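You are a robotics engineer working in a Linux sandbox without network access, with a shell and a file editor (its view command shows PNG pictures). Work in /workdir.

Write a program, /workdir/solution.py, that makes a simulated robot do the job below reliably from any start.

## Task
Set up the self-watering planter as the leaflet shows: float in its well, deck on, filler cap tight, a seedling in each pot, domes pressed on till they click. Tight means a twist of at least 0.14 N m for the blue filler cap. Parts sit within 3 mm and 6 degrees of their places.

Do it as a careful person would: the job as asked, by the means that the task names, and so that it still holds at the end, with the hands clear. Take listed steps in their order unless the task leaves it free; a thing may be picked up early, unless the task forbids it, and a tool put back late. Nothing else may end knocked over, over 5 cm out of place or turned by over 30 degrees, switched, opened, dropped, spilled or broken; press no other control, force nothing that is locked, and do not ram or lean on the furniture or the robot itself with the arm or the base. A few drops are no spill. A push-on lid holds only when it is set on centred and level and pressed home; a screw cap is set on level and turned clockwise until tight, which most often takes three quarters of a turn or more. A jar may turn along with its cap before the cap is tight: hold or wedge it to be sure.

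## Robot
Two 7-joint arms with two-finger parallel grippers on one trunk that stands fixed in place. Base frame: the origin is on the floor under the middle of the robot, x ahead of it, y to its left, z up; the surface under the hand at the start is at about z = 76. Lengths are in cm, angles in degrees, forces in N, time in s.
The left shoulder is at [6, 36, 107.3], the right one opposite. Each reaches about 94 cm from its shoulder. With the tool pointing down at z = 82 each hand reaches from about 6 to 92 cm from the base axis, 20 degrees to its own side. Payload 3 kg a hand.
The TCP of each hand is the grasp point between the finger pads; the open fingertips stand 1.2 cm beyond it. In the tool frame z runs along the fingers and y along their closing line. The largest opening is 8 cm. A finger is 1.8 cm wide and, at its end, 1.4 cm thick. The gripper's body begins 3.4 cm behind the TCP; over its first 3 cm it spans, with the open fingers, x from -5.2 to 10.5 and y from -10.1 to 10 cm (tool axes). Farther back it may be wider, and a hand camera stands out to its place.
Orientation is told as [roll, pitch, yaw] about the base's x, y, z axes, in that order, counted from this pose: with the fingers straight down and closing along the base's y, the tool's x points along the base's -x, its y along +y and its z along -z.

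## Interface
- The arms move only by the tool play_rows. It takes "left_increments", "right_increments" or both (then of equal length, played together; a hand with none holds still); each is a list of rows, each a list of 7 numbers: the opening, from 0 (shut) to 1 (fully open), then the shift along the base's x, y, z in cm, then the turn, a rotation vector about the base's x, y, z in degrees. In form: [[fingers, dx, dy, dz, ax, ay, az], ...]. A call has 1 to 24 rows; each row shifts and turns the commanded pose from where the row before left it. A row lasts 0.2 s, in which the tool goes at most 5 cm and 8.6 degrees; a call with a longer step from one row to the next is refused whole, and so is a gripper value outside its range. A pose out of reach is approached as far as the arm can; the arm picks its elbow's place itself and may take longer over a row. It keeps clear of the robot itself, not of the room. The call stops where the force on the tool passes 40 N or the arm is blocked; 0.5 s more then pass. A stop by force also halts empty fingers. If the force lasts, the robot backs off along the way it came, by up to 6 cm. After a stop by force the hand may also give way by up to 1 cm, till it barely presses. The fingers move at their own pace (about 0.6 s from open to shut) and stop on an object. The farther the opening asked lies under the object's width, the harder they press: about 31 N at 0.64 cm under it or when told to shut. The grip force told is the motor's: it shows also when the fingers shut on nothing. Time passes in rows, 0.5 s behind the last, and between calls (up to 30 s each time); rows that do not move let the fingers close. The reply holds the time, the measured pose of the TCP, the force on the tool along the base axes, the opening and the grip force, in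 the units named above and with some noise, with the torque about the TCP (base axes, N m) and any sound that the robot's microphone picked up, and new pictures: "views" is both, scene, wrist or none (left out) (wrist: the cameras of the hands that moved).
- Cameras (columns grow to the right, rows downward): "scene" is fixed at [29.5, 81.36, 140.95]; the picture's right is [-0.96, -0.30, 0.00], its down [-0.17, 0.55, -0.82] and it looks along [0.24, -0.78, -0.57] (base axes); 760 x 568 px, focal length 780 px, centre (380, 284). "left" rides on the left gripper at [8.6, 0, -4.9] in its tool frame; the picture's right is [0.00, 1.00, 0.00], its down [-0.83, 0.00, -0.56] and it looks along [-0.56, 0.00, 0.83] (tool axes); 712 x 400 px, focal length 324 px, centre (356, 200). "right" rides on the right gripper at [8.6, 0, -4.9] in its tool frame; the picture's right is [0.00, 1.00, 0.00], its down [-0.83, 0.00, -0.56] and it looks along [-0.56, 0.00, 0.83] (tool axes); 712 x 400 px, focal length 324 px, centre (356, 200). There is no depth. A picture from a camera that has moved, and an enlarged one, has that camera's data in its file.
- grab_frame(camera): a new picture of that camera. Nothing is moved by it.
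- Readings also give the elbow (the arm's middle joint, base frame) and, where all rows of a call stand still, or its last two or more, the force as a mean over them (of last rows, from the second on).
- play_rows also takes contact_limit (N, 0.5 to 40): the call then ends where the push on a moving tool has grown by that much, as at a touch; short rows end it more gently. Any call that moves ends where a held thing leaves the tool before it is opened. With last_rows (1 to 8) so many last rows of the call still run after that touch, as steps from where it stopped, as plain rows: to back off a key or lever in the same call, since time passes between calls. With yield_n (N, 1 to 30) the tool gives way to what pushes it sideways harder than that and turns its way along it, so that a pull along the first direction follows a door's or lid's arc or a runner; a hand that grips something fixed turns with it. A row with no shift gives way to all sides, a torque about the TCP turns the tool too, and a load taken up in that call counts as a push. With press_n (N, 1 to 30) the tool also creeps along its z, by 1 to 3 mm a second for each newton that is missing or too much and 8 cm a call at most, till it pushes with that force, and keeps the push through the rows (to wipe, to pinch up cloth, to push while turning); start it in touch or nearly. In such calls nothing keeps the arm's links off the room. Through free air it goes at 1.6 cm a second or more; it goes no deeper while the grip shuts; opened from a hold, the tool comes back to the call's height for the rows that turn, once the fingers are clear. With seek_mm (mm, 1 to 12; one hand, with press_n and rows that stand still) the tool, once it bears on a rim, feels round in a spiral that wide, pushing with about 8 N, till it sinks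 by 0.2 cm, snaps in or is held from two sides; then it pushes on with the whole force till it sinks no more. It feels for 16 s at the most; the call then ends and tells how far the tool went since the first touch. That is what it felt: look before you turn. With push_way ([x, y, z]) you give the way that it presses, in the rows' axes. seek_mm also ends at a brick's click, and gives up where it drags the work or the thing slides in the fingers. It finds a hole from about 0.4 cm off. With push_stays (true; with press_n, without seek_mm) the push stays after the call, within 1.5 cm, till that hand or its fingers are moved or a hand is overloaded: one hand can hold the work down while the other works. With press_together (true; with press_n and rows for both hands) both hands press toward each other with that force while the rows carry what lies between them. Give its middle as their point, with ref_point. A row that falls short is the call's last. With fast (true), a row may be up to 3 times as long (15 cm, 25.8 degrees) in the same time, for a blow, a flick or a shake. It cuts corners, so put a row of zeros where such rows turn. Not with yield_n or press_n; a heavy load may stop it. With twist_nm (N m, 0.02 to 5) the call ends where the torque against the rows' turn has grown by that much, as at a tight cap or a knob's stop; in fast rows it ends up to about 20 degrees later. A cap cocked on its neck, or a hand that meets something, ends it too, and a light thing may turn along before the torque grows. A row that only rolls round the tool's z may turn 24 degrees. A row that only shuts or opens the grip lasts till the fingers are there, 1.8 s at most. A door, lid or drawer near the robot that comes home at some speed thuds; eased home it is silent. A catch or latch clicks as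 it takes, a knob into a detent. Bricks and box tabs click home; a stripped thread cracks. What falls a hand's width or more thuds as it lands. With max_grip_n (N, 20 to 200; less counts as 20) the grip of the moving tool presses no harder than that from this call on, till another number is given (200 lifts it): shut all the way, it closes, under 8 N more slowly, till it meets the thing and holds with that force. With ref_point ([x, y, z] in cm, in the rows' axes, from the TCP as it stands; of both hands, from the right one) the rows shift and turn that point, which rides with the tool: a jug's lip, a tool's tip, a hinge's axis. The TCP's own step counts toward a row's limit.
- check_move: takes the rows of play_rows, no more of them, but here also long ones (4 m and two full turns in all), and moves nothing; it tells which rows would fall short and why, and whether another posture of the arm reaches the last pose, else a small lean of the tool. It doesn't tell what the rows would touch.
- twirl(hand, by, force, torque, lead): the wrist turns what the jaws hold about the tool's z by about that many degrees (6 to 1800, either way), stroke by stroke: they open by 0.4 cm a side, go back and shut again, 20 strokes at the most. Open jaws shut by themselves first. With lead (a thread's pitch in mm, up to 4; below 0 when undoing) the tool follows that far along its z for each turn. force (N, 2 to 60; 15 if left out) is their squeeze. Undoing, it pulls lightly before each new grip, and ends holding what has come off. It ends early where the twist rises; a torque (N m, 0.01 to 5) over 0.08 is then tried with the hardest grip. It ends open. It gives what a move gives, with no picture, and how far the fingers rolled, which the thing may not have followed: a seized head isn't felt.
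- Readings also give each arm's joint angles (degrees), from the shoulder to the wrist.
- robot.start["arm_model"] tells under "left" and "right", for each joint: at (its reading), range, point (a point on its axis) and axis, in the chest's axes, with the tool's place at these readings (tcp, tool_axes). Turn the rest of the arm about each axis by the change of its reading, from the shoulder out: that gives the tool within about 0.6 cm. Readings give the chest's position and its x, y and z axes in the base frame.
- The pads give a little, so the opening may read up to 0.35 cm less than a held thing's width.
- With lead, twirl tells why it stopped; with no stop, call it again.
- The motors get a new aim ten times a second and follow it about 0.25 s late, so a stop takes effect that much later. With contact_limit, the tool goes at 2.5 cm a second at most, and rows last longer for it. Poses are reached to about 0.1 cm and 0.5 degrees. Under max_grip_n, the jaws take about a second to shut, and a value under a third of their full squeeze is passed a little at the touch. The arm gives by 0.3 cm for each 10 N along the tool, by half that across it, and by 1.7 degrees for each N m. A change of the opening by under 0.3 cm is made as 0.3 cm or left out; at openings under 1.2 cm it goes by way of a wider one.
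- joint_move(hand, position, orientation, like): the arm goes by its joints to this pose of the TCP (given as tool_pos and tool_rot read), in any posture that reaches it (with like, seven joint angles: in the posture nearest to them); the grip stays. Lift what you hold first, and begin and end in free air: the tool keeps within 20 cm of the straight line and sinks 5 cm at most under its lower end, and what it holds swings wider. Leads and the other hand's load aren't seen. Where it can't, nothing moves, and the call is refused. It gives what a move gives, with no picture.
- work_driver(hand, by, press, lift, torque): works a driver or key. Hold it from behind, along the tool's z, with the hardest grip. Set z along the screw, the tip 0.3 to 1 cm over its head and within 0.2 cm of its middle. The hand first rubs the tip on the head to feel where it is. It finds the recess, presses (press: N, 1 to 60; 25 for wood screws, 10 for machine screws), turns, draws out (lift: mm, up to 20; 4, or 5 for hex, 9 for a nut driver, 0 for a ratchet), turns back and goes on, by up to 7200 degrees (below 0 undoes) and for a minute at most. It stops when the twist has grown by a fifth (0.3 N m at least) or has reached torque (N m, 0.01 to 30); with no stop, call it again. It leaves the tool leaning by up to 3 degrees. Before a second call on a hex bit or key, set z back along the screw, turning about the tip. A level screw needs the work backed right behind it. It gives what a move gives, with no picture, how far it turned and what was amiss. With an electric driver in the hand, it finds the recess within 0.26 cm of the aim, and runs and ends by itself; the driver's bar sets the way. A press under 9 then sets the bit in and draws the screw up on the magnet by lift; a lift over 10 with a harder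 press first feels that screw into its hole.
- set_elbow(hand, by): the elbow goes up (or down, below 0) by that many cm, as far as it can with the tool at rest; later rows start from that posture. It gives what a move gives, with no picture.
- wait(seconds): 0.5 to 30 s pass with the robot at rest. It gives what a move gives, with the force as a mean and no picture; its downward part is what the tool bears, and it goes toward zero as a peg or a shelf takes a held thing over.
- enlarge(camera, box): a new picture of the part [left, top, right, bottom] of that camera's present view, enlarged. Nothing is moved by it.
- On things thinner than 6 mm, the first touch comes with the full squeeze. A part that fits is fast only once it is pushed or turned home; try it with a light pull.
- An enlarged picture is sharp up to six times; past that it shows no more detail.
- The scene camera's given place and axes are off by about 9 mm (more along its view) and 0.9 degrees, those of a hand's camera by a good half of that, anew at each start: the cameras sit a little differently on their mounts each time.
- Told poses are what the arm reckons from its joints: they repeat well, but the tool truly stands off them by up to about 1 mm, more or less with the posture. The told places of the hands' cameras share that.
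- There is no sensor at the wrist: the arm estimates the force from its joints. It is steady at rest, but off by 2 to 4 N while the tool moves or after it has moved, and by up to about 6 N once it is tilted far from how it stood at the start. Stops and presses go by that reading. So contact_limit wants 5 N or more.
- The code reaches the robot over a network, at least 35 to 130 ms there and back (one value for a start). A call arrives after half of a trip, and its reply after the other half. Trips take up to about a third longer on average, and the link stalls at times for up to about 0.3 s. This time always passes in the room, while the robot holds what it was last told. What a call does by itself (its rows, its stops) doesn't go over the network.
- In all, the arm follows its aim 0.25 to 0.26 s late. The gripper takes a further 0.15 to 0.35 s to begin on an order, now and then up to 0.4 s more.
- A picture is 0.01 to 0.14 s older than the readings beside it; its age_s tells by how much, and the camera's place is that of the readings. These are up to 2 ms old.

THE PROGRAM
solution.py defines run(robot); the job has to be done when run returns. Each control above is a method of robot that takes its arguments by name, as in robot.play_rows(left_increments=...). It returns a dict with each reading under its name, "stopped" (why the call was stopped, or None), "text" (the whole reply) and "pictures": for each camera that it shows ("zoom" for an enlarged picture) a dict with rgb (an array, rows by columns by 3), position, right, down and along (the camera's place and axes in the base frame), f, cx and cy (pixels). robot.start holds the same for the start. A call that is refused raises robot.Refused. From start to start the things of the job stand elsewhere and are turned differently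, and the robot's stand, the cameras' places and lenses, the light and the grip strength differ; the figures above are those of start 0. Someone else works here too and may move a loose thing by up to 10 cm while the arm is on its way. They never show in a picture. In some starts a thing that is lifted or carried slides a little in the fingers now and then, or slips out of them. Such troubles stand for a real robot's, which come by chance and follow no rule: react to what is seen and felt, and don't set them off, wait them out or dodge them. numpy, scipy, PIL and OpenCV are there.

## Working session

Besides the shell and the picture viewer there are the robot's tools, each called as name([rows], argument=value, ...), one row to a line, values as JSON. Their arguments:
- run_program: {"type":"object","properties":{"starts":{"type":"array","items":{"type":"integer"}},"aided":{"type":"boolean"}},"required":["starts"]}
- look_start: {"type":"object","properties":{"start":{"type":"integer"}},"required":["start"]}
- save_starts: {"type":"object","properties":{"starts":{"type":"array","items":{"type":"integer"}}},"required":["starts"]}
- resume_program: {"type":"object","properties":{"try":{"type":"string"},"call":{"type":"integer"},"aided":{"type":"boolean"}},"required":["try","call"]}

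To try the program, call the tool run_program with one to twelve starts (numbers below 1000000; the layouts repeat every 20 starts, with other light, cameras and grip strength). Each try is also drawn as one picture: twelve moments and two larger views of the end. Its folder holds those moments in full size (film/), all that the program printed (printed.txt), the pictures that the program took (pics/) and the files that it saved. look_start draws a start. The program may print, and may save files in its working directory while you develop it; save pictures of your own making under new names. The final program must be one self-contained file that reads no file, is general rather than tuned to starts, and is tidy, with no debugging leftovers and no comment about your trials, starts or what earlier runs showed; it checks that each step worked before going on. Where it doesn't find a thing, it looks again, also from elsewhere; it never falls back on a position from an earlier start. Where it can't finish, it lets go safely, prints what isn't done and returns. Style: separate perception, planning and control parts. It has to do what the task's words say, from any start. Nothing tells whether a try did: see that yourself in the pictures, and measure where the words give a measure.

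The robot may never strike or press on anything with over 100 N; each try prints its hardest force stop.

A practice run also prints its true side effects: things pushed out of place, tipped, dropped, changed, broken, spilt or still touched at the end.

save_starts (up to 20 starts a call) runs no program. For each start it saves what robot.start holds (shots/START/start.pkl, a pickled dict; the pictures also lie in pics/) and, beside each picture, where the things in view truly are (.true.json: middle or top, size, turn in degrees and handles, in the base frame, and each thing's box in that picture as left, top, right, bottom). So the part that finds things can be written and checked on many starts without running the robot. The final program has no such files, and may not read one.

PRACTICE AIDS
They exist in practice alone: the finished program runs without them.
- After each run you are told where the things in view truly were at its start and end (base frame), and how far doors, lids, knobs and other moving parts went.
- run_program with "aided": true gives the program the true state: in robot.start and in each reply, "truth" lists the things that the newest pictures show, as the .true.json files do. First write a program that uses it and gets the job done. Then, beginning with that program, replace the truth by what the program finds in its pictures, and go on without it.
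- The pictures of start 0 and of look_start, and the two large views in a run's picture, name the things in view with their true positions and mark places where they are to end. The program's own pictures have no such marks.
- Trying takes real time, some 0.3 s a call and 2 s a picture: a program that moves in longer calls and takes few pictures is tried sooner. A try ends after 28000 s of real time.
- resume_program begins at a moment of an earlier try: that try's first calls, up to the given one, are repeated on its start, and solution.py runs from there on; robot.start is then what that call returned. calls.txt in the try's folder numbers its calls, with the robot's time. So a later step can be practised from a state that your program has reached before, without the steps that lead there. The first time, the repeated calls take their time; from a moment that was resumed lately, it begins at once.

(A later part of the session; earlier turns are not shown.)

```bash
cd /workdir && ls -la . src dev && cat build.sh && cat src/00_geometry.py src/10_parts.py
```

```text
.:
total 88
drwxr-xr-x  9 agent agent  4096 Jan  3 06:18 .
drwxr-xr-x 22 root  root   4096 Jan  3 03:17 ..
-rwxr-xr-x  1 agent agent    64 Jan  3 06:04 build.sh
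drwxr-xr-x  2 agent agent  4096 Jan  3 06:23 dev
-rw-r--r--  1 agent agent   538 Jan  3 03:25 mont.py
-rwxr-xr-x  1 agent agent   218 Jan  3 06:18 par.sh
drwxr-xr-x  2 agent agent  4096 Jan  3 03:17 pics
drwxr-xr-x 32 agent agent  4096 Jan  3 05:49 runs
-rw-r--r--  1 agent agent   532 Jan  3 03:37 sheet.py
drwxr-xr-x 22 agent agent  4096 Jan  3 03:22 shots
-rw-r--r--  1 agent agent  9969 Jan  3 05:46 solution.py
drwxr-xr-x  2 agent agent  4096 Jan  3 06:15 src
drwxr-xr-x  3 agent agent  4096 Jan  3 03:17 start0
-rw-r--r--  1 agent agent  1068 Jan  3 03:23 summ.py
-rw-r--r--  1 agent agent 10418 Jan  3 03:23 summ.txt
drwxr-xr-x  2 agent agent  4096 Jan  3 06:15 v

dev:
total 1852
drwxr-xr-x 2 agent agent    4096 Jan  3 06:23 .
drwxr-xr-x 9 agent agent    4096 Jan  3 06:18 ..
-rw-r--r-- 1 agent agent     695 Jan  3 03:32 X8.pkl
-rw-r--r-- 1 agent agent    1160 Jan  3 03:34 X8b.pkl
-rw-r--r-- 1 agent agent    1221 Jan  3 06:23 big0.pkl
-rw-r--r-- 1 agent agent    1221 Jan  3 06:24 big1.pkl
-rw-r--r-- 1 agent agent    1221 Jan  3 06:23 big10.pkl
-rw-r--r-- 1 agent agent    1221 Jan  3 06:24 big11.pkl
-rw-r--r-- 1 agent agent    1221 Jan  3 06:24 big12.pkl
-rw-r--r-- 1 agent agent    1221 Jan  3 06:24 big13.pkl
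-rw-r--r-- 1 agent agent    1221 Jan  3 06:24 big14.pkl
-rw-r--r-- 1 agent agent    1221 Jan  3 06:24 big15.pkl
-rw-r--r-- 1 agent agent    1221 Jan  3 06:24 big16.pkl
-rw-r--r-- 1 agent agent    1221 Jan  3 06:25 big17.pkl
-rw-r--r-- 1 agent agent    1221 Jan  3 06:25 big18.pkl
-rw-r--r-- 1 agent agent    1221 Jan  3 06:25 big19.pkl
-rw-r--r-- 1 agent agent    1221 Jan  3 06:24 big2.pkl
-rw-r--r-- 1 agent agent    1221 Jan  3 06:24 big3.pkl
-rw-r--r-- 1 agent agent    1221 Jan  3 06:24 big4.pkl
-rw-r--r-- 1 agent agent    1221 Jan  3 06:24 big5.pkl
-rw-r--r-- 1 agent agent    1221 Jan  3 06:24 big6.pkl
-rw-r--r-- 1 agent agent    1221 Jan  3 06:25 big7.pkl
-rw-r--r-- 1 agent agent    1221 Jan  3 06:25 big8.pkl
-rw-r--r-- 1 agent agent    1221 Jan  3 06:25 big9.pkl
-rw-r--r-- 1 agent agent    2355 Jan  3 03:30 cal0.py
-rw-r--r-- 1 agent agent 1690245 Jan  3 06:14 col.pkl
-rw-r--r-- 1 agent agent    2901 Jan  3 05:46 collect.py
-rw-r--r-- 1 agent agent    1150 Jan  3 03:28 e1.py
-rw-r--r-- 1 agent agent    1301 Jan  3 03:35 e2.py
-rw-r--r-- 1 agent agent     689 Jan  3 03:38 e3.py
-rw-r--r-- 1 agent agent     532 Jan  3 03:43 e4.py
-rw-r--r-- 1 agent agent     443 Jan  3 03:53 e5.py
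-rw-r--r-- 1 agent agent     444 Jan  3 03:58 e6.py
-rw-r--r-- 1 agent agent    1121 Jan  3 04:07 e7.py
-rw-r--r-- 1 agent agent    1367 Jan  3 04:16 e8.py
-rw-r--r-- 1 agent agent    1056 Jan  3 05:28 e9.py
-rw-r--r-- 1 agent agent    2073 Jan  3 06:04 lib.py
-rw-r--r-- 1 agent agent     748 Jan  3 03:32 m1.py
-rw-r--r-- 1 agent agent     883 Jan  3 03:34 m2.py
-rw-r--r-- 1 agent agent     399 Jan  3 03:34 m3.py
-rw-r--r-- 1 agent agent    6861 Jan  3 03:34 meas.py
-rw-r--r-- 1 agent agent    1134 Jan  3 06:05 t1.py
-rw-r--r-- 1 agent agent    2740 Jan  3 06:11 t2.py
-rw-r--r-- 1 agent agent    1526 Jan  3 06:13 t3.py
-rw-r--r-- 1 agent agent    1612 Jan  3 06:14 t4.py
-rw-r--r-- 1 agent agent    1866 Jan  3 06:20 t5.py
-rw-r--r-- 1 agent agent     654 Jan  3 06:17 t6.py
-rw-r--r-- 1 agent agent    1179 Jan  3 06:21 t7.py
-rw-r--r-- 1 agent agent     647 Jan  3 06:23 t8.py
-rw-r--r-- 1 agent agent    3547 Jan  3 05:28 x0.py

src:
total 60
drwxr-xr-x 2 agent agent  4096 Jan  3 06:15 .
drwxr-xr-x 9 agent agent  4096 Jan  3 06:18 ..
-rw-r--r-- 1 agent agent  3314 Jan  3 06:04 00_geometry.py
-rw-r--r-- 1 agent agent 11986 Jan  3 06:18 10_parts.py
-rw-r--r-- 1 agent agent 11682 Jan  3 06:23 20_views.py
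-rw-r--r-- 1 agent agent  4580 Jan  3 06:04 22_fit.py
-rw-r--r-- 1 agent agent  8887 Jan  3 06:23 24_search.py
-rw-r--r-- 1 agent agent  3790 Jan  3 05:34 40_kinematics.py
#!/bin/bash
cd /workdir && cat src/[0-9]*.py "$@" > solution.py
"""Set up the self-watering planter: float, deck, filler cap, pots, seedlings, domes.

Parts of this file, in order: geometry, part models, perception, planning, control, the job.
Lengths are in cm, angles in degrees, forces in N, all in the robot's base frame unless said otherwise.
"""
import itertools

import cv2
import numpy as np
from scipy import ndimage
from scipy.linalg import block_diag
from scipy.spatial.transform import Rotation

# ======================================================================================================
# Geometry
# ======================================================================================================

EX, EY, EZ = np.eye(3)
TOOL_DOWN = np.diag([-1.0, 1.0, -1.0])
HANDS = ("left", "right")
SIDE = {"left": 1, "right": -1}


def norm(v, axis=-1):
    return np.linalg.norm(v, axis=axis)


def unit(v):
    v = np.asarray(v, float)
    return v / np.maximum(norm(v), 1e-9)[..., None]


def wrap(angle):
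    return (angle + 180.0) % 360.0 - 180.0


def turn(vector):
    """Rotation matrix (or matrices) of a rotation vector in degrees."""
    return Rotation.from_rotvec(np.array(vector, float), degrees=True).as_matrix()


def turn_vector(matrix):
    return Rotation.from_matrix(matrix).as_rotvec(degrees=True)


def angle_between(a, b):
    return np.degrees(np.arccos(np.clip(np.sum(unit(a) * unit(b), axis=-1), -1, 1)))


def swing(a, b):
    """The shortest rotation vector that takes direction a to direction b."""
    axis = np.cross(a, b) + 1e-9 * EX
    return unit(axis) * angle_between(a, b)[..., None]


def tool_rotation(yaw, lean=0.0):
    """Tool pointing down, turned by yaw; a positive lean lowers the camera's side."""
    return turn(yaw * EZ) @ turn(-lean * EY) @ TOOL_DOWN


def grid(*axes):
    return np.stack(np.meshgrid(*axes, indexing="ij"), axis=-1).reshape(-1, len(axes)).astype(float)


def span(half, step):
    """Evenly spaced values around zero."""
    n = int(round(half / step))
    return np.arange(-n, n + 1) * step


def box_distance(points, low, high):
    d = np.maximum(np.asarray(low, np.float32) - points, points - np.asarray(high, np.float32))
    return norm(np.maximum(d, 0)) + np.minimum(d.max(axis=-1), 0)


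class Pose:
    """A place p and a rotation R, whose columns are the frame's axes."""

    def __init__(self, p=(0, 0, 0), R=None):
        self.p = np.array(p, float)
        self.R = np.eye(3) if R is None else np.array(R, float)

    def __matmul__(self, other):
        return Pose(self.p + self.R @ other.p, self.R @ other.R)

    def inverse(self):
        return Pose(-self.R.T @ self.p, self.R.T)

    def to_world(self, points):
        return np.asarray(points) @ self.R.T + self.p

    def to_local(self, points):
        return (np.asarray(points) - self.p) @ self.R

    def shifted(self, by):
        return Pose(self.p + by, self.R)

    def at_height(self, z):
        return Pose([self.p[0], self.p[1], z], self.R)

    @property
    def axis(self):
        return self.R[:, 2]

    @property
    def tilt(self):
        return float(angle_between(self.axis, EZ))

    @property
    def yaw(self):
        return float(np.degrees(np.arctan2(self.R[1, 0], self.R[0, 0])))


class Trouble(Exception):
    """A step went wrong in a way that a new look and a new try may mend."""


# ======================================================================================================
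# Part models: each in its own frame, z up, with the origin in the middle of its foot
# ======================================================================================================

def circle(radius, z, x=0.0, gap=0.35):
    """Points along a level circle, and its direction at each."""
    a = np.linspace(0, 2 * np.pi, max(10, int(2 * np.pi * radius / gap)), endpoint=False)
    return np.c_[x + radius * np.cos(a), radius * np.sin(a), z + 0 * a], np.c_[-np.sin(a), np.cos(a), 0 * a]


def line(a, b, gap=0.35):
    a, b = np.array(a, float), np.array(b, float)
    n = max(2, int(norm(b - a) / gap))
    return a + ((np.arange(n) + 0.5) / n)[:, None] * (b - a), np.tile(unit(b - a), (n, 1))


def rectangle(x, y, z, gap=0.7):
    corners = [(x, y, z), (-x, y, z), (-x, -y, z), (x, -y, z)]
    return joined(line(corners[i - 1], corners[i], gap) for i in range(4))


def joined(curves):
    return tuple(np.vstack(part) for part in zip(*curves))


def box_skin(low, high, gap):
    """Points over the faces of a box."""
    points = grid(*(np.linspace(a, b, int(np.ceil((b - a) / gap)) + 1) for a, b in zip(low, high)))
    return points[box_distance(points, low, high) > -1e-3]


class Shape:
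    """A box. Other shapes tell their own solid, edges and colours."""

    round = False

    def __init__(self, name, low, high):
        self.name, self.low, self.high = name, np.array(low, float), np.array(high, float)
        self.middle = (self.low + self.high) / 2
        self.skin = box_skin(low, high, max(1.0, max(self.high - self.low) / 16))
        self.edges = rectangle(high[0], high[1], high[2])
        self.patches = []

    def distance(self, points):
        """Signed distance to the room that the thing takes up."""
        return box_distance(points, self.low, self.high)

    def opaque(self, points):
        return self.distance(points) < -0.03

    def curves(self, eye):
        return self.edges

    def hides(self, points, eye):
        """Which of the points the thing covers for that eye."""
        way = eye - points + 1e-9
        a, b = (self.low - points) / way, (self.high - points) / way
        enter, leave = np.minimum(a, b).max(axis=1).clip(0), np.maximum(a, b).min(axis=1).clip(max=1)
        hit = enter < leave
        along = enter[hit, None] + (leave - enter)[hit, None] * np.linspace(0.1, 0.99, 20) ** 1.6
        hit[hit] = self.opaque(points[hit, None] + along[..., None] * way[hit, None]).any(axis=1)
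        return hit

    def outline(self, eye):
        """The points and directions of the edges that show from there."""
        points, tangents = self.curves(eye)
        shown = ~self.hides(points, eye)
        return points[shown], tangents[shown]


class Turned(Shape):
    """A body of revolution, given by (radius, height) pairs."""

    round = True
    CELL, MARGIN = 0.025, 4.0

    def __init__(self, name, profile, rims, walls, patches, solid=None):
        self.radius, self.height = np.max(profile, axis=0)
        super().__init__(name, (-self.radius, -self.radius, 0), (self.radius, self.radius, self.height))
        inside = self.section(profile)
        self.distances = self.CELL * (ndimage.distance_transform_edt(~inside) - ndimage.distance_transform_edt(inside))
        self.solid = ndimage.binary_erosion(self.section(solid or profile), iterations=2, border_value=1)
        self.walls = walls
        self.edges = joined(circle(r, z) for r, z in rims)
        self.patches = [(colour, joined(circle(r, z, gap=0.8) for r, z in rings)[0]) for colour, rings in patches]
        steps = [np.linspace(a, b, int(norm(np.subtract(b, a)) / 0.9) + 2) for a, b in zip(profile, profile[1:])]
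        self.skin = joined(circle(r, z, gap=0.7) for r, z in np.unique(np.vstack(steps), axis=0) if r > 0)[0]

    def section(self, profile):
        size = np.array([self.height + 2 * self.MARGIN, self.radius + self.MARGIN]) / self.CELL
        corners = np.rint((np.array(profile) + [0, self.MARGIN]) / self.CELL).astype(np.int32)
        return cv2.fillPoly(np.zeros(size.astype(int), np.uint8), [corners], 1) > 0

    def look_up(self, table, points):
        row = np.rint((points[..., 2] + self.MARGIN) / self.CELL).astype(int)
        column = np.rint(np.hypot(points[..., 0], points[..., 1]) / self.CELL).astype(int)
        return table[row.clip(0, table.shape[0] - 1), column.clip(0, table.shape[1] - 1)]

    def distance(self, points):
        return self.look_up(self.distances, points)

    def opaque(self, points):
        return self.look_up(self.solid, points)

    def curves(self, eye):
        curves = [self.edges]
        for (r0, z0), (r1, z1) in self.walls:
            grazing = (r0 + (r1 - r0) / (z1 - z0) * (eye[2] - z0)) / max(np.hypot(eye[0], eye[1]), 1e-6)
            if abs(grazing) < 0.97:
                for a in np.arctan2(eye[1], eye[0]) + np.arccos(grazing) * np.array([1, -1]):
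                    out = np.array([np.cos(a), np.sin(a), 0])
                    curves.append(line(r0 * out + z0 * EZ, r1 * out + z1 * EZ))
        return joined(curves)


class Trough(Shape):
    HALF, INNER, HEIGHT, FLOOR = (13.5, 3.7), (13.0, 3.2), 5.8, 0.4
    WELL_X, WELL_OUTER, WELL_INNER, WELL_TOP = 10.4, 1.25, 0.93, 3.4

    def __init__(self):
        (x, y), top = self.HALF, self.HEIGHT
        super().__init__("trough", (-x, -y, 0), (x, y, top))
        self.edges = joined([rectangle(x, y, top - 0.06), rectangle(*self.INNER, top - 0.06), rectangle(x, y, 0),
                             circle(self.WELL_OUTER, self.WELL_TOP, self.WELL_X, 0.25),
                             circle(self.WELL_INNER, self.WELL_TOP, self.WELL_X, 0.25)])
        self.patches = [("white", grid(span(12, 2), (-3, 0, 3), (top,))),
                        ("not white", rectangle(x + 3.5, y + 4, 2.0, 3.0)[0])]

    def distance(self, points):
        x, y = self.INNER
        walls = np.maximum(super().distance(points), -box_distance(points, (-x, -y, self.FLOOR), (x, y, 99)))
        out = np.hypot(points[..., 0] - self.WELL_X, points[..., 1])
        well = np.maximum(np.maximum(out - self.WELL_OUTER, self.WELL_INNER - out), points[..., 2] - self.WELL_TOP)
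        return np.minimum(walls, np.maximum(well, -points[..., 2]))


class Deck(Shape):
    HALF, THICKNESS = (12.9, 3.1), 0.5
    HOLES_X, HOLE = (-8.8, -2.4, 4.0), 2.1
    NECK_X, NECK_OUTER, NECK_INNER, NECK_TOP = 10.4, 1.27, 0.95, 2.12

    def __init__(self):
        (x, y), top = self.HALF, self.THICKNESS
        super().__init__("deck", (-x, -y, 0), (x, y, self.NECK_TOP))
        self.skin = np.vstack([box_skin((-x, -y, 0), (x, y, top), 1.3),
                               circle(self.NECK_OUTER, self.NECK_TOP, self.NECK_X)[0]])
        self.edges = joined([rectangle(x, y, top), *(circle(self.HOLE, top, hole) for hole in self.HOLES_X),
                             circle(self.NECK_OUTER, self.NECK_TOP, self.NECK_X, 0.25),
                             circle(self.NECK_INNER, self.NECK_TOP, self.NECK_X, 0.25)])
        face = grid(span(12, 1.5), span(2.6, 1.3), (top,))
        self.patches = [("green", face[self.distance(face) < 0.05]),
                        ("not green", rectangle(x + 1.5, y + 1.5, top, 2.5)[0]),
                        ("not green", joined(circle(0.8, top, hole) for hole in self.HOLES_X)[0])]

    def distance(self, points):
        x, y = self.HALF
        plate = box_distance(points, (-x, -y, 0), (x, y, self.THICKNESS))
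        holes = np.min([np.hypot(points[..., 0] - hole, points[..., 1]) for hole in self.HOLES_X], axis=0)
        out = np.hypot(points[..., 0] - self.NECK_X, points[..., 1])
        neck = np.maximum(out - self.NECK_OUTER, abs(points[..., 2] - self.NECK_TOP / 2) - self.NECK_TOP / 2)
        return np.maximum(np.minimum(plate, neck), np.maximum(self.HOLE - holes, self.NECK_INNER - out))


class Board(Shape):
    HALF, THICKNESS, RIM = (30.0, 10.0), 1.1, 0.22

    def __init__(self):
        (x, y), top = self.HALF, self.THICKNESS
        super().__init__("work board", (-x, -y, 0), (x, y, top))
        self.edges = rectangle(x - self.RIM, y - self.RIM, top)
        inside, around = rectangle(x - 1.2, y - 1.2, top, 3.0)[0], rectangle(x + 1.2, y + 1.2, top, 3.0)[0]
        self.patches = [("grey blue", inside), ("not wood", inside), ("not grey blue", around)]


class Leaflet(Shape):
    """A sheet that leans back on a prop: its foot along x at -y, its top edge at RIDGE_Y."""

    HALF, HEIGHT, RIDGE_Y = (21.0, 9.65), 26.5, 5.4

    def __init__(self):
        (x, y), top = self.HALF, self.HEIGHT
        super().__init__("leaflet", (-x, -y, 0), (x, y, top))
        corners = [(x, -y, 0), (-x, -y, 0), (-x, self.RIDGE_Y, top), (x, self.RIDGE_Y, top)]
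        self.edges = joined(line(corners[i - 1], corners[i], 1.0) for i in range(4))
        face = grid(span(19, 3.8), np.linspace(0.04, 0.8, 8))
        around = np.vstack([grid((-23, 23), np.linspace(0.04, 0.8, 8)), grid(span(19, 2.4), (-0.08,))])
        self.patches = [(colour, np.c_[at[:, 0], (y + self.RIDGE_Y) * at[:, 1] - y, top * at[:, 1]])
                        for colour, at in (("white", face), ("not white", around))]

    def distance(self, points):
        y = self.HALF[1]
        face = (points + y * EY) @ unit([0, -self.HEIGHT, y + self.RIDGE_Y])
        return np.maximum(face, super().distance(points))


TROUGH, DECK, BOARD, LEAFLET = Trough(), Deck(), Board(), Leaflet()

FLOAT = Turned("float",
               profile=[(0, 0), (0.85, 0), (0.85, 2.25), (0.19, 2.25), (0.19, 4.67), (0.4, 4.67), (0.4, 5.6), (0, 5.6)],
               rims=[(0.85, 0), (0.85, 2.25), (0.4, 4.67), (0.38, 5.6)],
               walls=[((0.85, 0), (0.85, 2.25)), ((0.19, 2.25), (0.19, 4.67)), ((0.4, 4.67), (0.4, 5.6))],
               patches=[("red", [(0.1, 4.8), (0.1, 5.3), (0.01, 4.0)])])
CAP = Turned("filler cap",
             profile=[(0, 1.25), (1.35, 1.25), (1.35, 0), (1.65, 0), (1.65, 1.5), (0, 1.5)],
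             rims=[(1.64, 0.05), (1.61, 1.5)],
             walls=[((1.65, 0), (1.65, 1.45))],
             patches=[("blue", [(0.4, 1.5), (1.2, 1.5)])])
POT = Turned("pot",
             profile=[(0, 0), (1.64, 0), (2.08, 3), (2.35, 3), (2.35, 4), (1.83, 4), (1.42, 0.4), (0, 0.4)],
             rims=[(1.64, 0), (2.35, 3), (2.35, 4), (1.83, 4)],
             walls=[((1.64, 0), (2.08, 3)), ((2.35, 3), (2.35, 4))],
             patches=[("clay", [(2.1, 4), (2.1, 3.3), (1.6, 1.8), (1.3, 0.5)])])
PLUG = Turned("seedling",
              profile=[(0, 0), (1.3, 0), (1.65, 3.5), (1.65, 4.5), (1.3, 5.5), (1.3, 6.6), (0, 6.6)],
              solid=[(0, 0), (1.3, 0), (1.65, 3.5), (1.65, 4.5), (0.1, 4.5), (0.1, 5.8), (1, 5.9), (1, 6.4), (0, 6.4)],
              rims=[(1.3, 0.08), (1.65, 4.5)],
              walls=[((1.3, 0), (1.65, 3.5)), ((1.65, 3.5), (1.65, 4.5))],
              patches=[("soil", [(0.9, 0.5), (1.1, 2.0), (1.2, 3.5)]), ("leaf", [(0.3, 6.1)])])
DOME = Turned("dome",
              profile=[(2.15, 0), (2.41, 0), (2.41, 0.5), (2.34, 3.0), (1.7, 3.9), (0.5, 4.45), (0.5, 4.7), (0, 4.7),
                       (0, 4.3), (1.6, 3.8), (2.15, 2.9)],
              solid=[(2.15, 0), (2.41, 0), (2.41, 0.5), (2.15, 0.5)],
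              rims=[(2.15, 0), (2.41, 0), (2.41, 0.5), (2.15, 0.5), (0.5, 4.66)],
              walls=[((2.35, 1.2), (2.35, 2.9))],
              patches=[("white line", [(2.25, 0.25)]), ("white line", [(0.1, 4.6)])])


class Thing:
    """One thing on the table, where it was last seen."""

    def __init__(self, shape, pose):
        self.shape, self.pose = shape, pose

    @property
    def name(self):
        return self.shape.name

    @property
    def middle(self):
        return self.pose.to_world(self.shape.middle)

    def distance(self, points):
        return self.shape.distance(self.pose.to_local(points))

    def hides(self, points, eye):
        return self.shape.hides(self.pose.to_local(points), self.pose.to_local(eye))
```

```bash
cd /workdir && cat src/20_views.py src/22_fit.py
```

```text
# ======================================================================================================
# Perception: pictures
# ======================================================================================================

FINGER = Shape("finger", (-1.3, -0.1, -0.9), (1.3, 1.9, 1.5))
FINGER_ROOT = Shape("finger", (-1.5, 0.0, -4.0), (1.5, 3.2, -0.5))

# Ranges of the measures in View.hues, which are logarithms: ratios of the channels, and the brightness.
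COLOURS = {
    "pale": dict(warm=(-0.4, 0.4), purple=(-0.2, 0.2), light=(4.6, 9)),
    "grey blue": dict(warm=(-0.3, -0.03), purple=(-0.17, 0.1), light=(4.2, 9)),
    "white": dict(warm=(-0.02, 0.35), purple=(-0.17, 0.15), light=(4.5, 9)),
    "wood": dict(warm=(0.45, 1.7), purple=(-0.45, -0.06), light=(4.1, 9)),
    "blue": dict(red=(-9, -0.14), blue=(0.14, 9)),
    "green": dict(red=(-9, -0.12), blue=(-0.55, -0.04), purple=(-9, -0.22)),
    "leaf": dict(red=(-9, -0.12), blue=(-9, -0.5)),
    "red": dict(red=(0.7, 9), purple=(0.42, 9)),
    "clay": dict(red=(0.38, 1.0), purple=(0.0, 0.6), light=(3.2, 9)),
    "soil": dict(red=(0.0, 0.52), blue=(-0.55, 0.05), light=(0, 4.05)),
}
BOARD_COLOUR = np.array([5.06, 5.18, 5.22], np.float32)


def ramp(x, low, high):
    return np.clip((x - low) / (high - low), 0, 1)


class Camera:
    """What is learned about one hand's camera: how it truly sits on its mount, and its colour cast."""

    def __init__(self):
        self.mount = Pose()
        self.cast = np.zeros(3, np.float32)

    def balance(self, view):
        """Takes the cast from the work board, which is the bluest of the pale surfaces."""
        pale = view.colour("pale", 1) > 0.9
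        if pale.sum() > 500:
            logs = np.log(view.smooth(1)[pale] + 6)
            warm = logs[:, 0] - logs[:, 2]
            self.cast = np.median(logs[warm <= np.percentile(warm, 25)], axis=0) - BOARD_COLOUR
        view.maps.clear()


class View:
    """One picture of a hand's camera, and the measurements that are made in it."""

    DIRECTIONS = 8

    def __init__(self, camera, picture, tool, opening):
        axes = np.c_[picture["right"], picture["down"], picture["along"]]
        self.camera, self.tool = camera, tool
        self.told = Pose(picture["position"], Rotation.from_matrix(axes).as_matrix())
        self.f, self.centre = picture["f"], np.array([picture["cx"], picture["cy"]]) - 0.5
        self.rgb = np.asarray(picture["rgb"], np.uint8)[..., :3]
        self.size = np.array(self.rgb.shape[1::-1])
        self.fingers = [Thing(shape, tool @ Pose(side * opening / 2 * EY, np.diag([side, side, 1])))
                        for side in (1, -1) for shape in (FINGER, FINGER_ROOT)]
        self.maps = {}

    @property
    def eye(self):
        return self.remembered(self.camera.mount, lambda: self.told @ self.camera.mount)

    def pixels(self, seen):
        """Pixels of points that are given in the camera's frame."""
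        return self.f * seen[..., :2] / np.maximum(seen[..., 2:], 0.1) + self.centre

    def project(self, points):
        return self.pixels(self.eye.to_local(points))

    def scale(self, point):
        """Pixels to the centimetre at that point."""
        return self.f / max(self.eye.to_local(point)[2], 1.0)

    def shows(self, points, others=()):
        """Which points lie in the picture and are not covered by the fingers or by other things."""
        pixels, eye = self.project(points), self.eye.p
        shown = np.all((pixels > 3) & (pixels < self.size - 4), axis=-1)
        column, row = pixels[shown].astype(int).T
        by_fingers = not self.clear_of(self.fingers, 0)[row, column].all()
        for other in (*(self.fingers if by_fingers else ()), *others):
            if shown.any():
                shown[shown] = ~other.hides(points[shown], eye)
        return shown

    def outline(self, thing, others=()):
        """The thing's edge points that show, with their pixels and the edges' normals in the picture."""
        points, tangents = thing.shape.outline(thing.pose.to_local(self.eye.p))
        points, tangents = thing.pose.to_world(points), tangents @ thing.pose.R.T
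        shown = self.shows(points, [other for other in others if other is not thing])
        if thing.shape.round:
            column, row = (self.project(points[shown]) / 4).astype(int).T
            shown[shown] = self.colour("leaf", 2)[row, column] < 0.15
        points, pixels = points[shown], self.project(points[shown])
        along = unit(self.project(points + 0.01 * tangents[shown]) - pixels)
        return points, pixels, np.c_[-along[:, 1], along[:, 0]]

    def remembered(self, key, make):
        if key not in self.maps:
            self.maps[key] = make()
        return self.maps[key]

    def smooth(self, level):
        """The picture, halved that many times."""
        if level == 0:
            return self.remembered(0, lambda: cv2.GaussianBlur(self.rgb.astype(np.float32), (0, 0), 0.7))
        return self.remembered(level, lambda: cv2.pyrDown(self.smooth(level - 1)))

    def edges_near(self, pixels, normals, reach):
        """How far along each normal the likeliest edge lies, within reach pixels, and whether there is one."""
        level = int(np.clip(np.log2(reach / 3), 0, 3))
        reach = reach / 2 ** level
        steps = span(reach + 1, 0.5)
        along = np.c_[normals[:, 1], -normals[:, 0]]
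        taps = []
        for aside in (-1.5, 0, 1.5):
            at = np.float32(pixels[:, None] / 2 ** level + steps[:, None] * normals[:, None] + aside * along[:, None])
            taps.append(cv2.remap(self.smooth(level), at, None, cv2.INTER_LINEAR, borderMode=cv2.BORDER_REPLICATE))
        colours = sum(taps) / 3
        slope = norm(colours[:, 2:] - colours[:, :-2])
        before, here, after = slope[:, :-2], slope[:, 1:-1], slope[:, 2:]
        contrast = here / (norm(colours[:, 2:-2]) + 20)
        straight = here > 0.6 * norm(taps[2] - taps[0])[:, 2:-2]
        peak = (here >= after) & (here > before) & (contrast > 0.02) & (here > np.clip(np.percentile(slope, 35), 1.2, 2.5)) & straight
        merit = peak * np.sqrt(contrast.clip(max=0.3)) * np.exp(-(steps[2:-2] / reach) ** 2)
        best = np.arange(len(pixels)), merit.argmax(axis=1)
        between = 0.25 * (before - after)[best] / np.minimum((before - 2 * here + after)[best], -1e-6)
        return (steps[2:-2][best[1]] + between) * 2 ** level, merit[best] > 0

    def edge_map(self, level):
        """For each pixel and direction, how near a clear edge of that direction lies (0 to 255)."""
        def make():
            picture = self.smooth(level)
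            dx, dy = (cv2.Sobel(picture, -1, *order) / (norm(picture)[..., None] + 25) / 8 for order in ((1, 0), (0, 1)))
            strongest = np.argmax(dx ** 2 + dy ** 2, axis=2)[..., None]
            dx, dy = (np.take_along_axis(d, strongest, 2)[..., 0] for d in (dx, dy))
            ridge = cv2.Canny(np.int16(dx * 1e4), np.int16(dy * 1e4), 100, 150, L2gradient=True) > 0
            power = dx ** 2 + dy ** 2
            clear, angle = ridge * power / (power + 0.025 ** 2), np.arctan2(dy, dx)
            layers = []
            for k in range(self.DIRECTIONS):
                layer = np.uint8(255 * clear * (4 * np.cos(2 * (angle - k * np.pi / self.DIRECTIONS)) - 2.5).clip(0, 1))
                wider = [np.uint8(share * cv2.dilate(layer, cv2.getStructuringElement(cv2.MORPH_ELLIPSE, (n, n))))
                         for n, share in ((3, 0.85), (5, 0.45))]
                layers.append(np.maximum.reduce([layer, *wider]))
            return np.stack(layers, axis=-1)
        return self.remembered(("edges", level), make)

    def cells(self, points, shifts, level):
        """Rows and columns, at that level, of the points under each of the shifts, and which lie in the picture."""
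        eye = self.eye
        x, y, z = np.float32(eye.to_local(points)).T[:, None] + np.float32(shifts @ eye.R).T[..., None]
        near = np.float32(self.f / 2 ** level) / np.maximum(z, 1)
        row, column = ((c * near + np.float32(o / 2 ** level + 0.5)).astype(np.int32) for c, o in zip((y, x), self.centre[::-1]))
        rows, columns = self.smooth(level).shape[:2]
        inside = (row >= 0) & (row < rows) & (column >= 0) & (column < columns)
        return row * inside, column * inside, inside

    def level_for(self, point, tolerance):
        return int(np.clip(np.rint(np.log2(tolerance * self.scale(point) / 1.5)), 0, 4))

    def edge_scores(self, thing, shifts, tolerance, others=(), most=90):
        """How well the thing's edges meet the picture's under each shift, and the number of points tried."""
        points, _, normals = self.outline(thing, others)
        every = len(points) // most + 1
        level = self.level_for(thing.middle, tolerance)
        direction = np.rint(np.arctan2(normals[::every, 1], normals[::every, 0]) / np.pi * self.DIRECTIONS).astype(int)
        row, column, inside = self.cells(points[::every], shifts, level)
        met = self.edge_map(level)[row, column, direction % self.DIRECTIONS] * inside
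        return met.sum(axis=1) * (every / 255), len(points)

    def hues(self):
        unclipped = ramp(self.smooth(0).min(axis=2, keepdims=True), 240, 215)
        r, g, b = np.moveaxis(np.log(self.smooth(0) + 6) - self.camera.cast * unclipped, 2, 0)
        return dict(red=r - g, blue=b - g, warm=r - b, purple=r + b - 2 * g, light=g, whiteness=np.minimum(r, b))

    def colour(self, name, level):
        """How much each pixel looks like that colour, from 0 to 1."""
        def make():
            if name.startswith("not "):
                return 1 - self.colour(name[4:], level)
            if level > 0:
                return cv2.pyrDown(self.colour(name, level - 1))
            hues = self.remembered("hues", self.hues)
            if name == "white line":
                kernel = np.ones((2 * int(self.f / 80) + 1,) * 2, np.uint8)
                ridge = cv2.morphologyEx(hues["whiteness"], cv2.MORPH_TOPHAT, kernel)
                return cv2.dilate(ramp(ridge, 0.08, 0.22) * ramp(abs(hues["warm"]), 0.6, 0.4), np.ones((3, 3)))
            likeness = 1.0
            for measure, (low, high) in COLOURS[name].items():
                soft = 0.15 if measure == "light" else 0.04
                likeness = likeness * ramp(np.minimum(hues[measure] - low, high - hues[measure]), -soft, soft)
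            return likeness
        return self.remembered((name, level), make)

    def colour_scores(self, thing, shifts, tolerance):
        """For each of the thing's colour patches and each shift: the summed likeness, and the share in view."""
        level = max(self.level_for(thing.middle, tolerance) - 1, 0)
        scores = []
        for name, points in thing.shape.patches:
            row, column, inside = self.cells(thing.pose.to_world(points), shifts, level)
            inside &= self.clear_of(self.fingers, level)[row, column]
            scores.append([(self.colour(name, level)[row, column] * inside).mean(axis=1), inside.mean(axis=1)])
        return np.array(scores)

    def clear_of(self, things, level):
        """The pixels on which none of those things shows."""
        def make():
            mask = np.ones(self.smooth(level).shape[:2], np.uint8)
            for thing in things:
                seen = self.eye.to_local(thing.pose.to_world(thing.shape.skin))
                corners = self.pixels(seen[seen[:, 2] > 1]) / 2 ** level
                if len(corners):
                    cv2.fillConvexPoly(mask, cv2.convexHull(np.int32(np.rint(corners))), 0)
            return mask > 0
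        return self.remembered((level, *(thing.pose for thing in things)), make)


# ======================================================================================================
# Perception: exact places, by fitting the models' edges to the pictures
# ======================================================================================================

class Belief:
    """Where a thing is expected before it is measured: spreads in cm and degrees along the given axes."""

    def __init__(self, pose, shift=1.0, tilt=10.0, axes=np.eye(3)):
        self.pose = pose
        self.weights = np.kron(np.eye(2), axes.T) / np.r_[np.ones(3) * shift, np.ones(3) * tilt][:, None]

    def error(self, pose):
        return np.r_[pose.p - self.pose.p, turn_vector(pose.R @ self.pose.R.T)]


class Fit:
    """Moves things, and cameras on their mounts, till the things' edges lie on those in the pictures."""

    VIEW_SPREAD = 0.04

    def __init__(self, things, views, others=(), beliefs=None, cameras=(), shifts=None):
        self.things, self.views, self.others, self.cameras = list(things), views, others, list(cameras)
        self.beliefs = beliefs or [Belief(thing.pose) for thing in things]
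        self.shifts = np.zeros((len(views), 3)) if shifts is None else np.array(shifts)
        self.first_shift = 6 * (len(self.things) + len(self.cameras))

    def run(self, *reaches):
        for reach in reaches:
            self.step(reach)
        return self

    def measurements(self, reach):
        """Edge offsets in pixels, their slopes by all unknowns, and how far they were sought."""
        for (i, thing), (j, view) in itertools.product(enumerate(self.things), enumerate(self.views)):
            points, _, normals = view.outline(thing, self.others)
            if len(points) < 5:
                continue
            eye, sought = view.eye, max(reach * view.scale(thing.middle), 1.5)
            seen = eye.to_local(points + self.shifts[j])
            offsets, found = view.edges_near(view.pixels(seen), normals, sought)
            slope = view.f / seen[:, 2:] * np.c_[normals, -np.sum(normals * seen[:, :2], axis=1) / seen[:, 2]]
            by_place = slope @ eye.R.T
            J = np.zeros((len(points), self.first_shift + self.shifts.size))
            J[:, 6 * i:6 * i + 6] = np.c_[by_place, np.radians(np.cross(points - thing.pose.p, by_place))]
            J[:, self.first_shift + 3 * j:][:, :3] = by_place
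            if view.camera in self.cameras:
                k = 6 * (len(self.things) + self.cameras.index(view.camera))
                J[:, k:k + 6] = -np.c_[slope, np.radians(np.cross(seen, slope))]
            yield offsets[found], J[found], np.full(found.sum(), sought)

    def step(self, reach):
        found = list(self.measurements(reach))
        if not found:
            return
        offsets, J, sought = (np.concatenate(part) for part in zip(*found))
        beliefs = self.beliefs + [Belief(Pose(), 0.7, 0.7)] * len(self.cameras)
        poses = [thing.pose for thing in self.things] + [camera.mount for camera in self.cameras]
        stiffness = block_diag(*(b.weights.T @ b.weights for b in beliefs), np.eye(self.shifts.size) / self.VIEW_SPREAD ** 2)
        error = np.concatenate([b.error(pose) for b, pose in zip(beliefs, poses)] + [self.shifts.ravel()])
        change = np.zeros(J.shape[1])
        for _ in range(4):
            weights = 1 / ((0.3 * sought) ** 2 + (offsets - J @ change) ** 2)
            weighted = J.T * weights
            change = np.linalg.solve(weighted @ J + stiffness, weighted @ offsets - stiffness @ error)
        changes = change[:self.first_shift].reshape(-1, 6)
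        for thing, by in zip(self.things, changes):
            thing.pose = Pose(thing.pose.p + by[:3], turn(by[3:]) @ thing.pose.R)
        for camera, by in zip(self.cameras, changes[len(self.things):]):
            camera.mount = camera.mount @ Pose(by[:3], turn(by[3:]))
        self.shifts += change[self.first_shift:].reshape(-1, 3)

    def support(self, within=0.06):
        """The share of the edge points in view that have an edge of the picture right beside them."""
        hits = total = 0
        for thing, (view, shift) in itertools.product(self.things, zip(self.views, self.shifts)):
            points, _, normals = view.outline(thing, self.others)
            if len(points):
                near = max(within * view.scale(thing.middle), 0.8)
                offsets, found = view.edges_near(view.project(points + shift), normals, 2 * near)
                hits, total = hits + np.sum(found & (abs(offsets) < near)), total + len(points)
        return hits / (total + 10)
```

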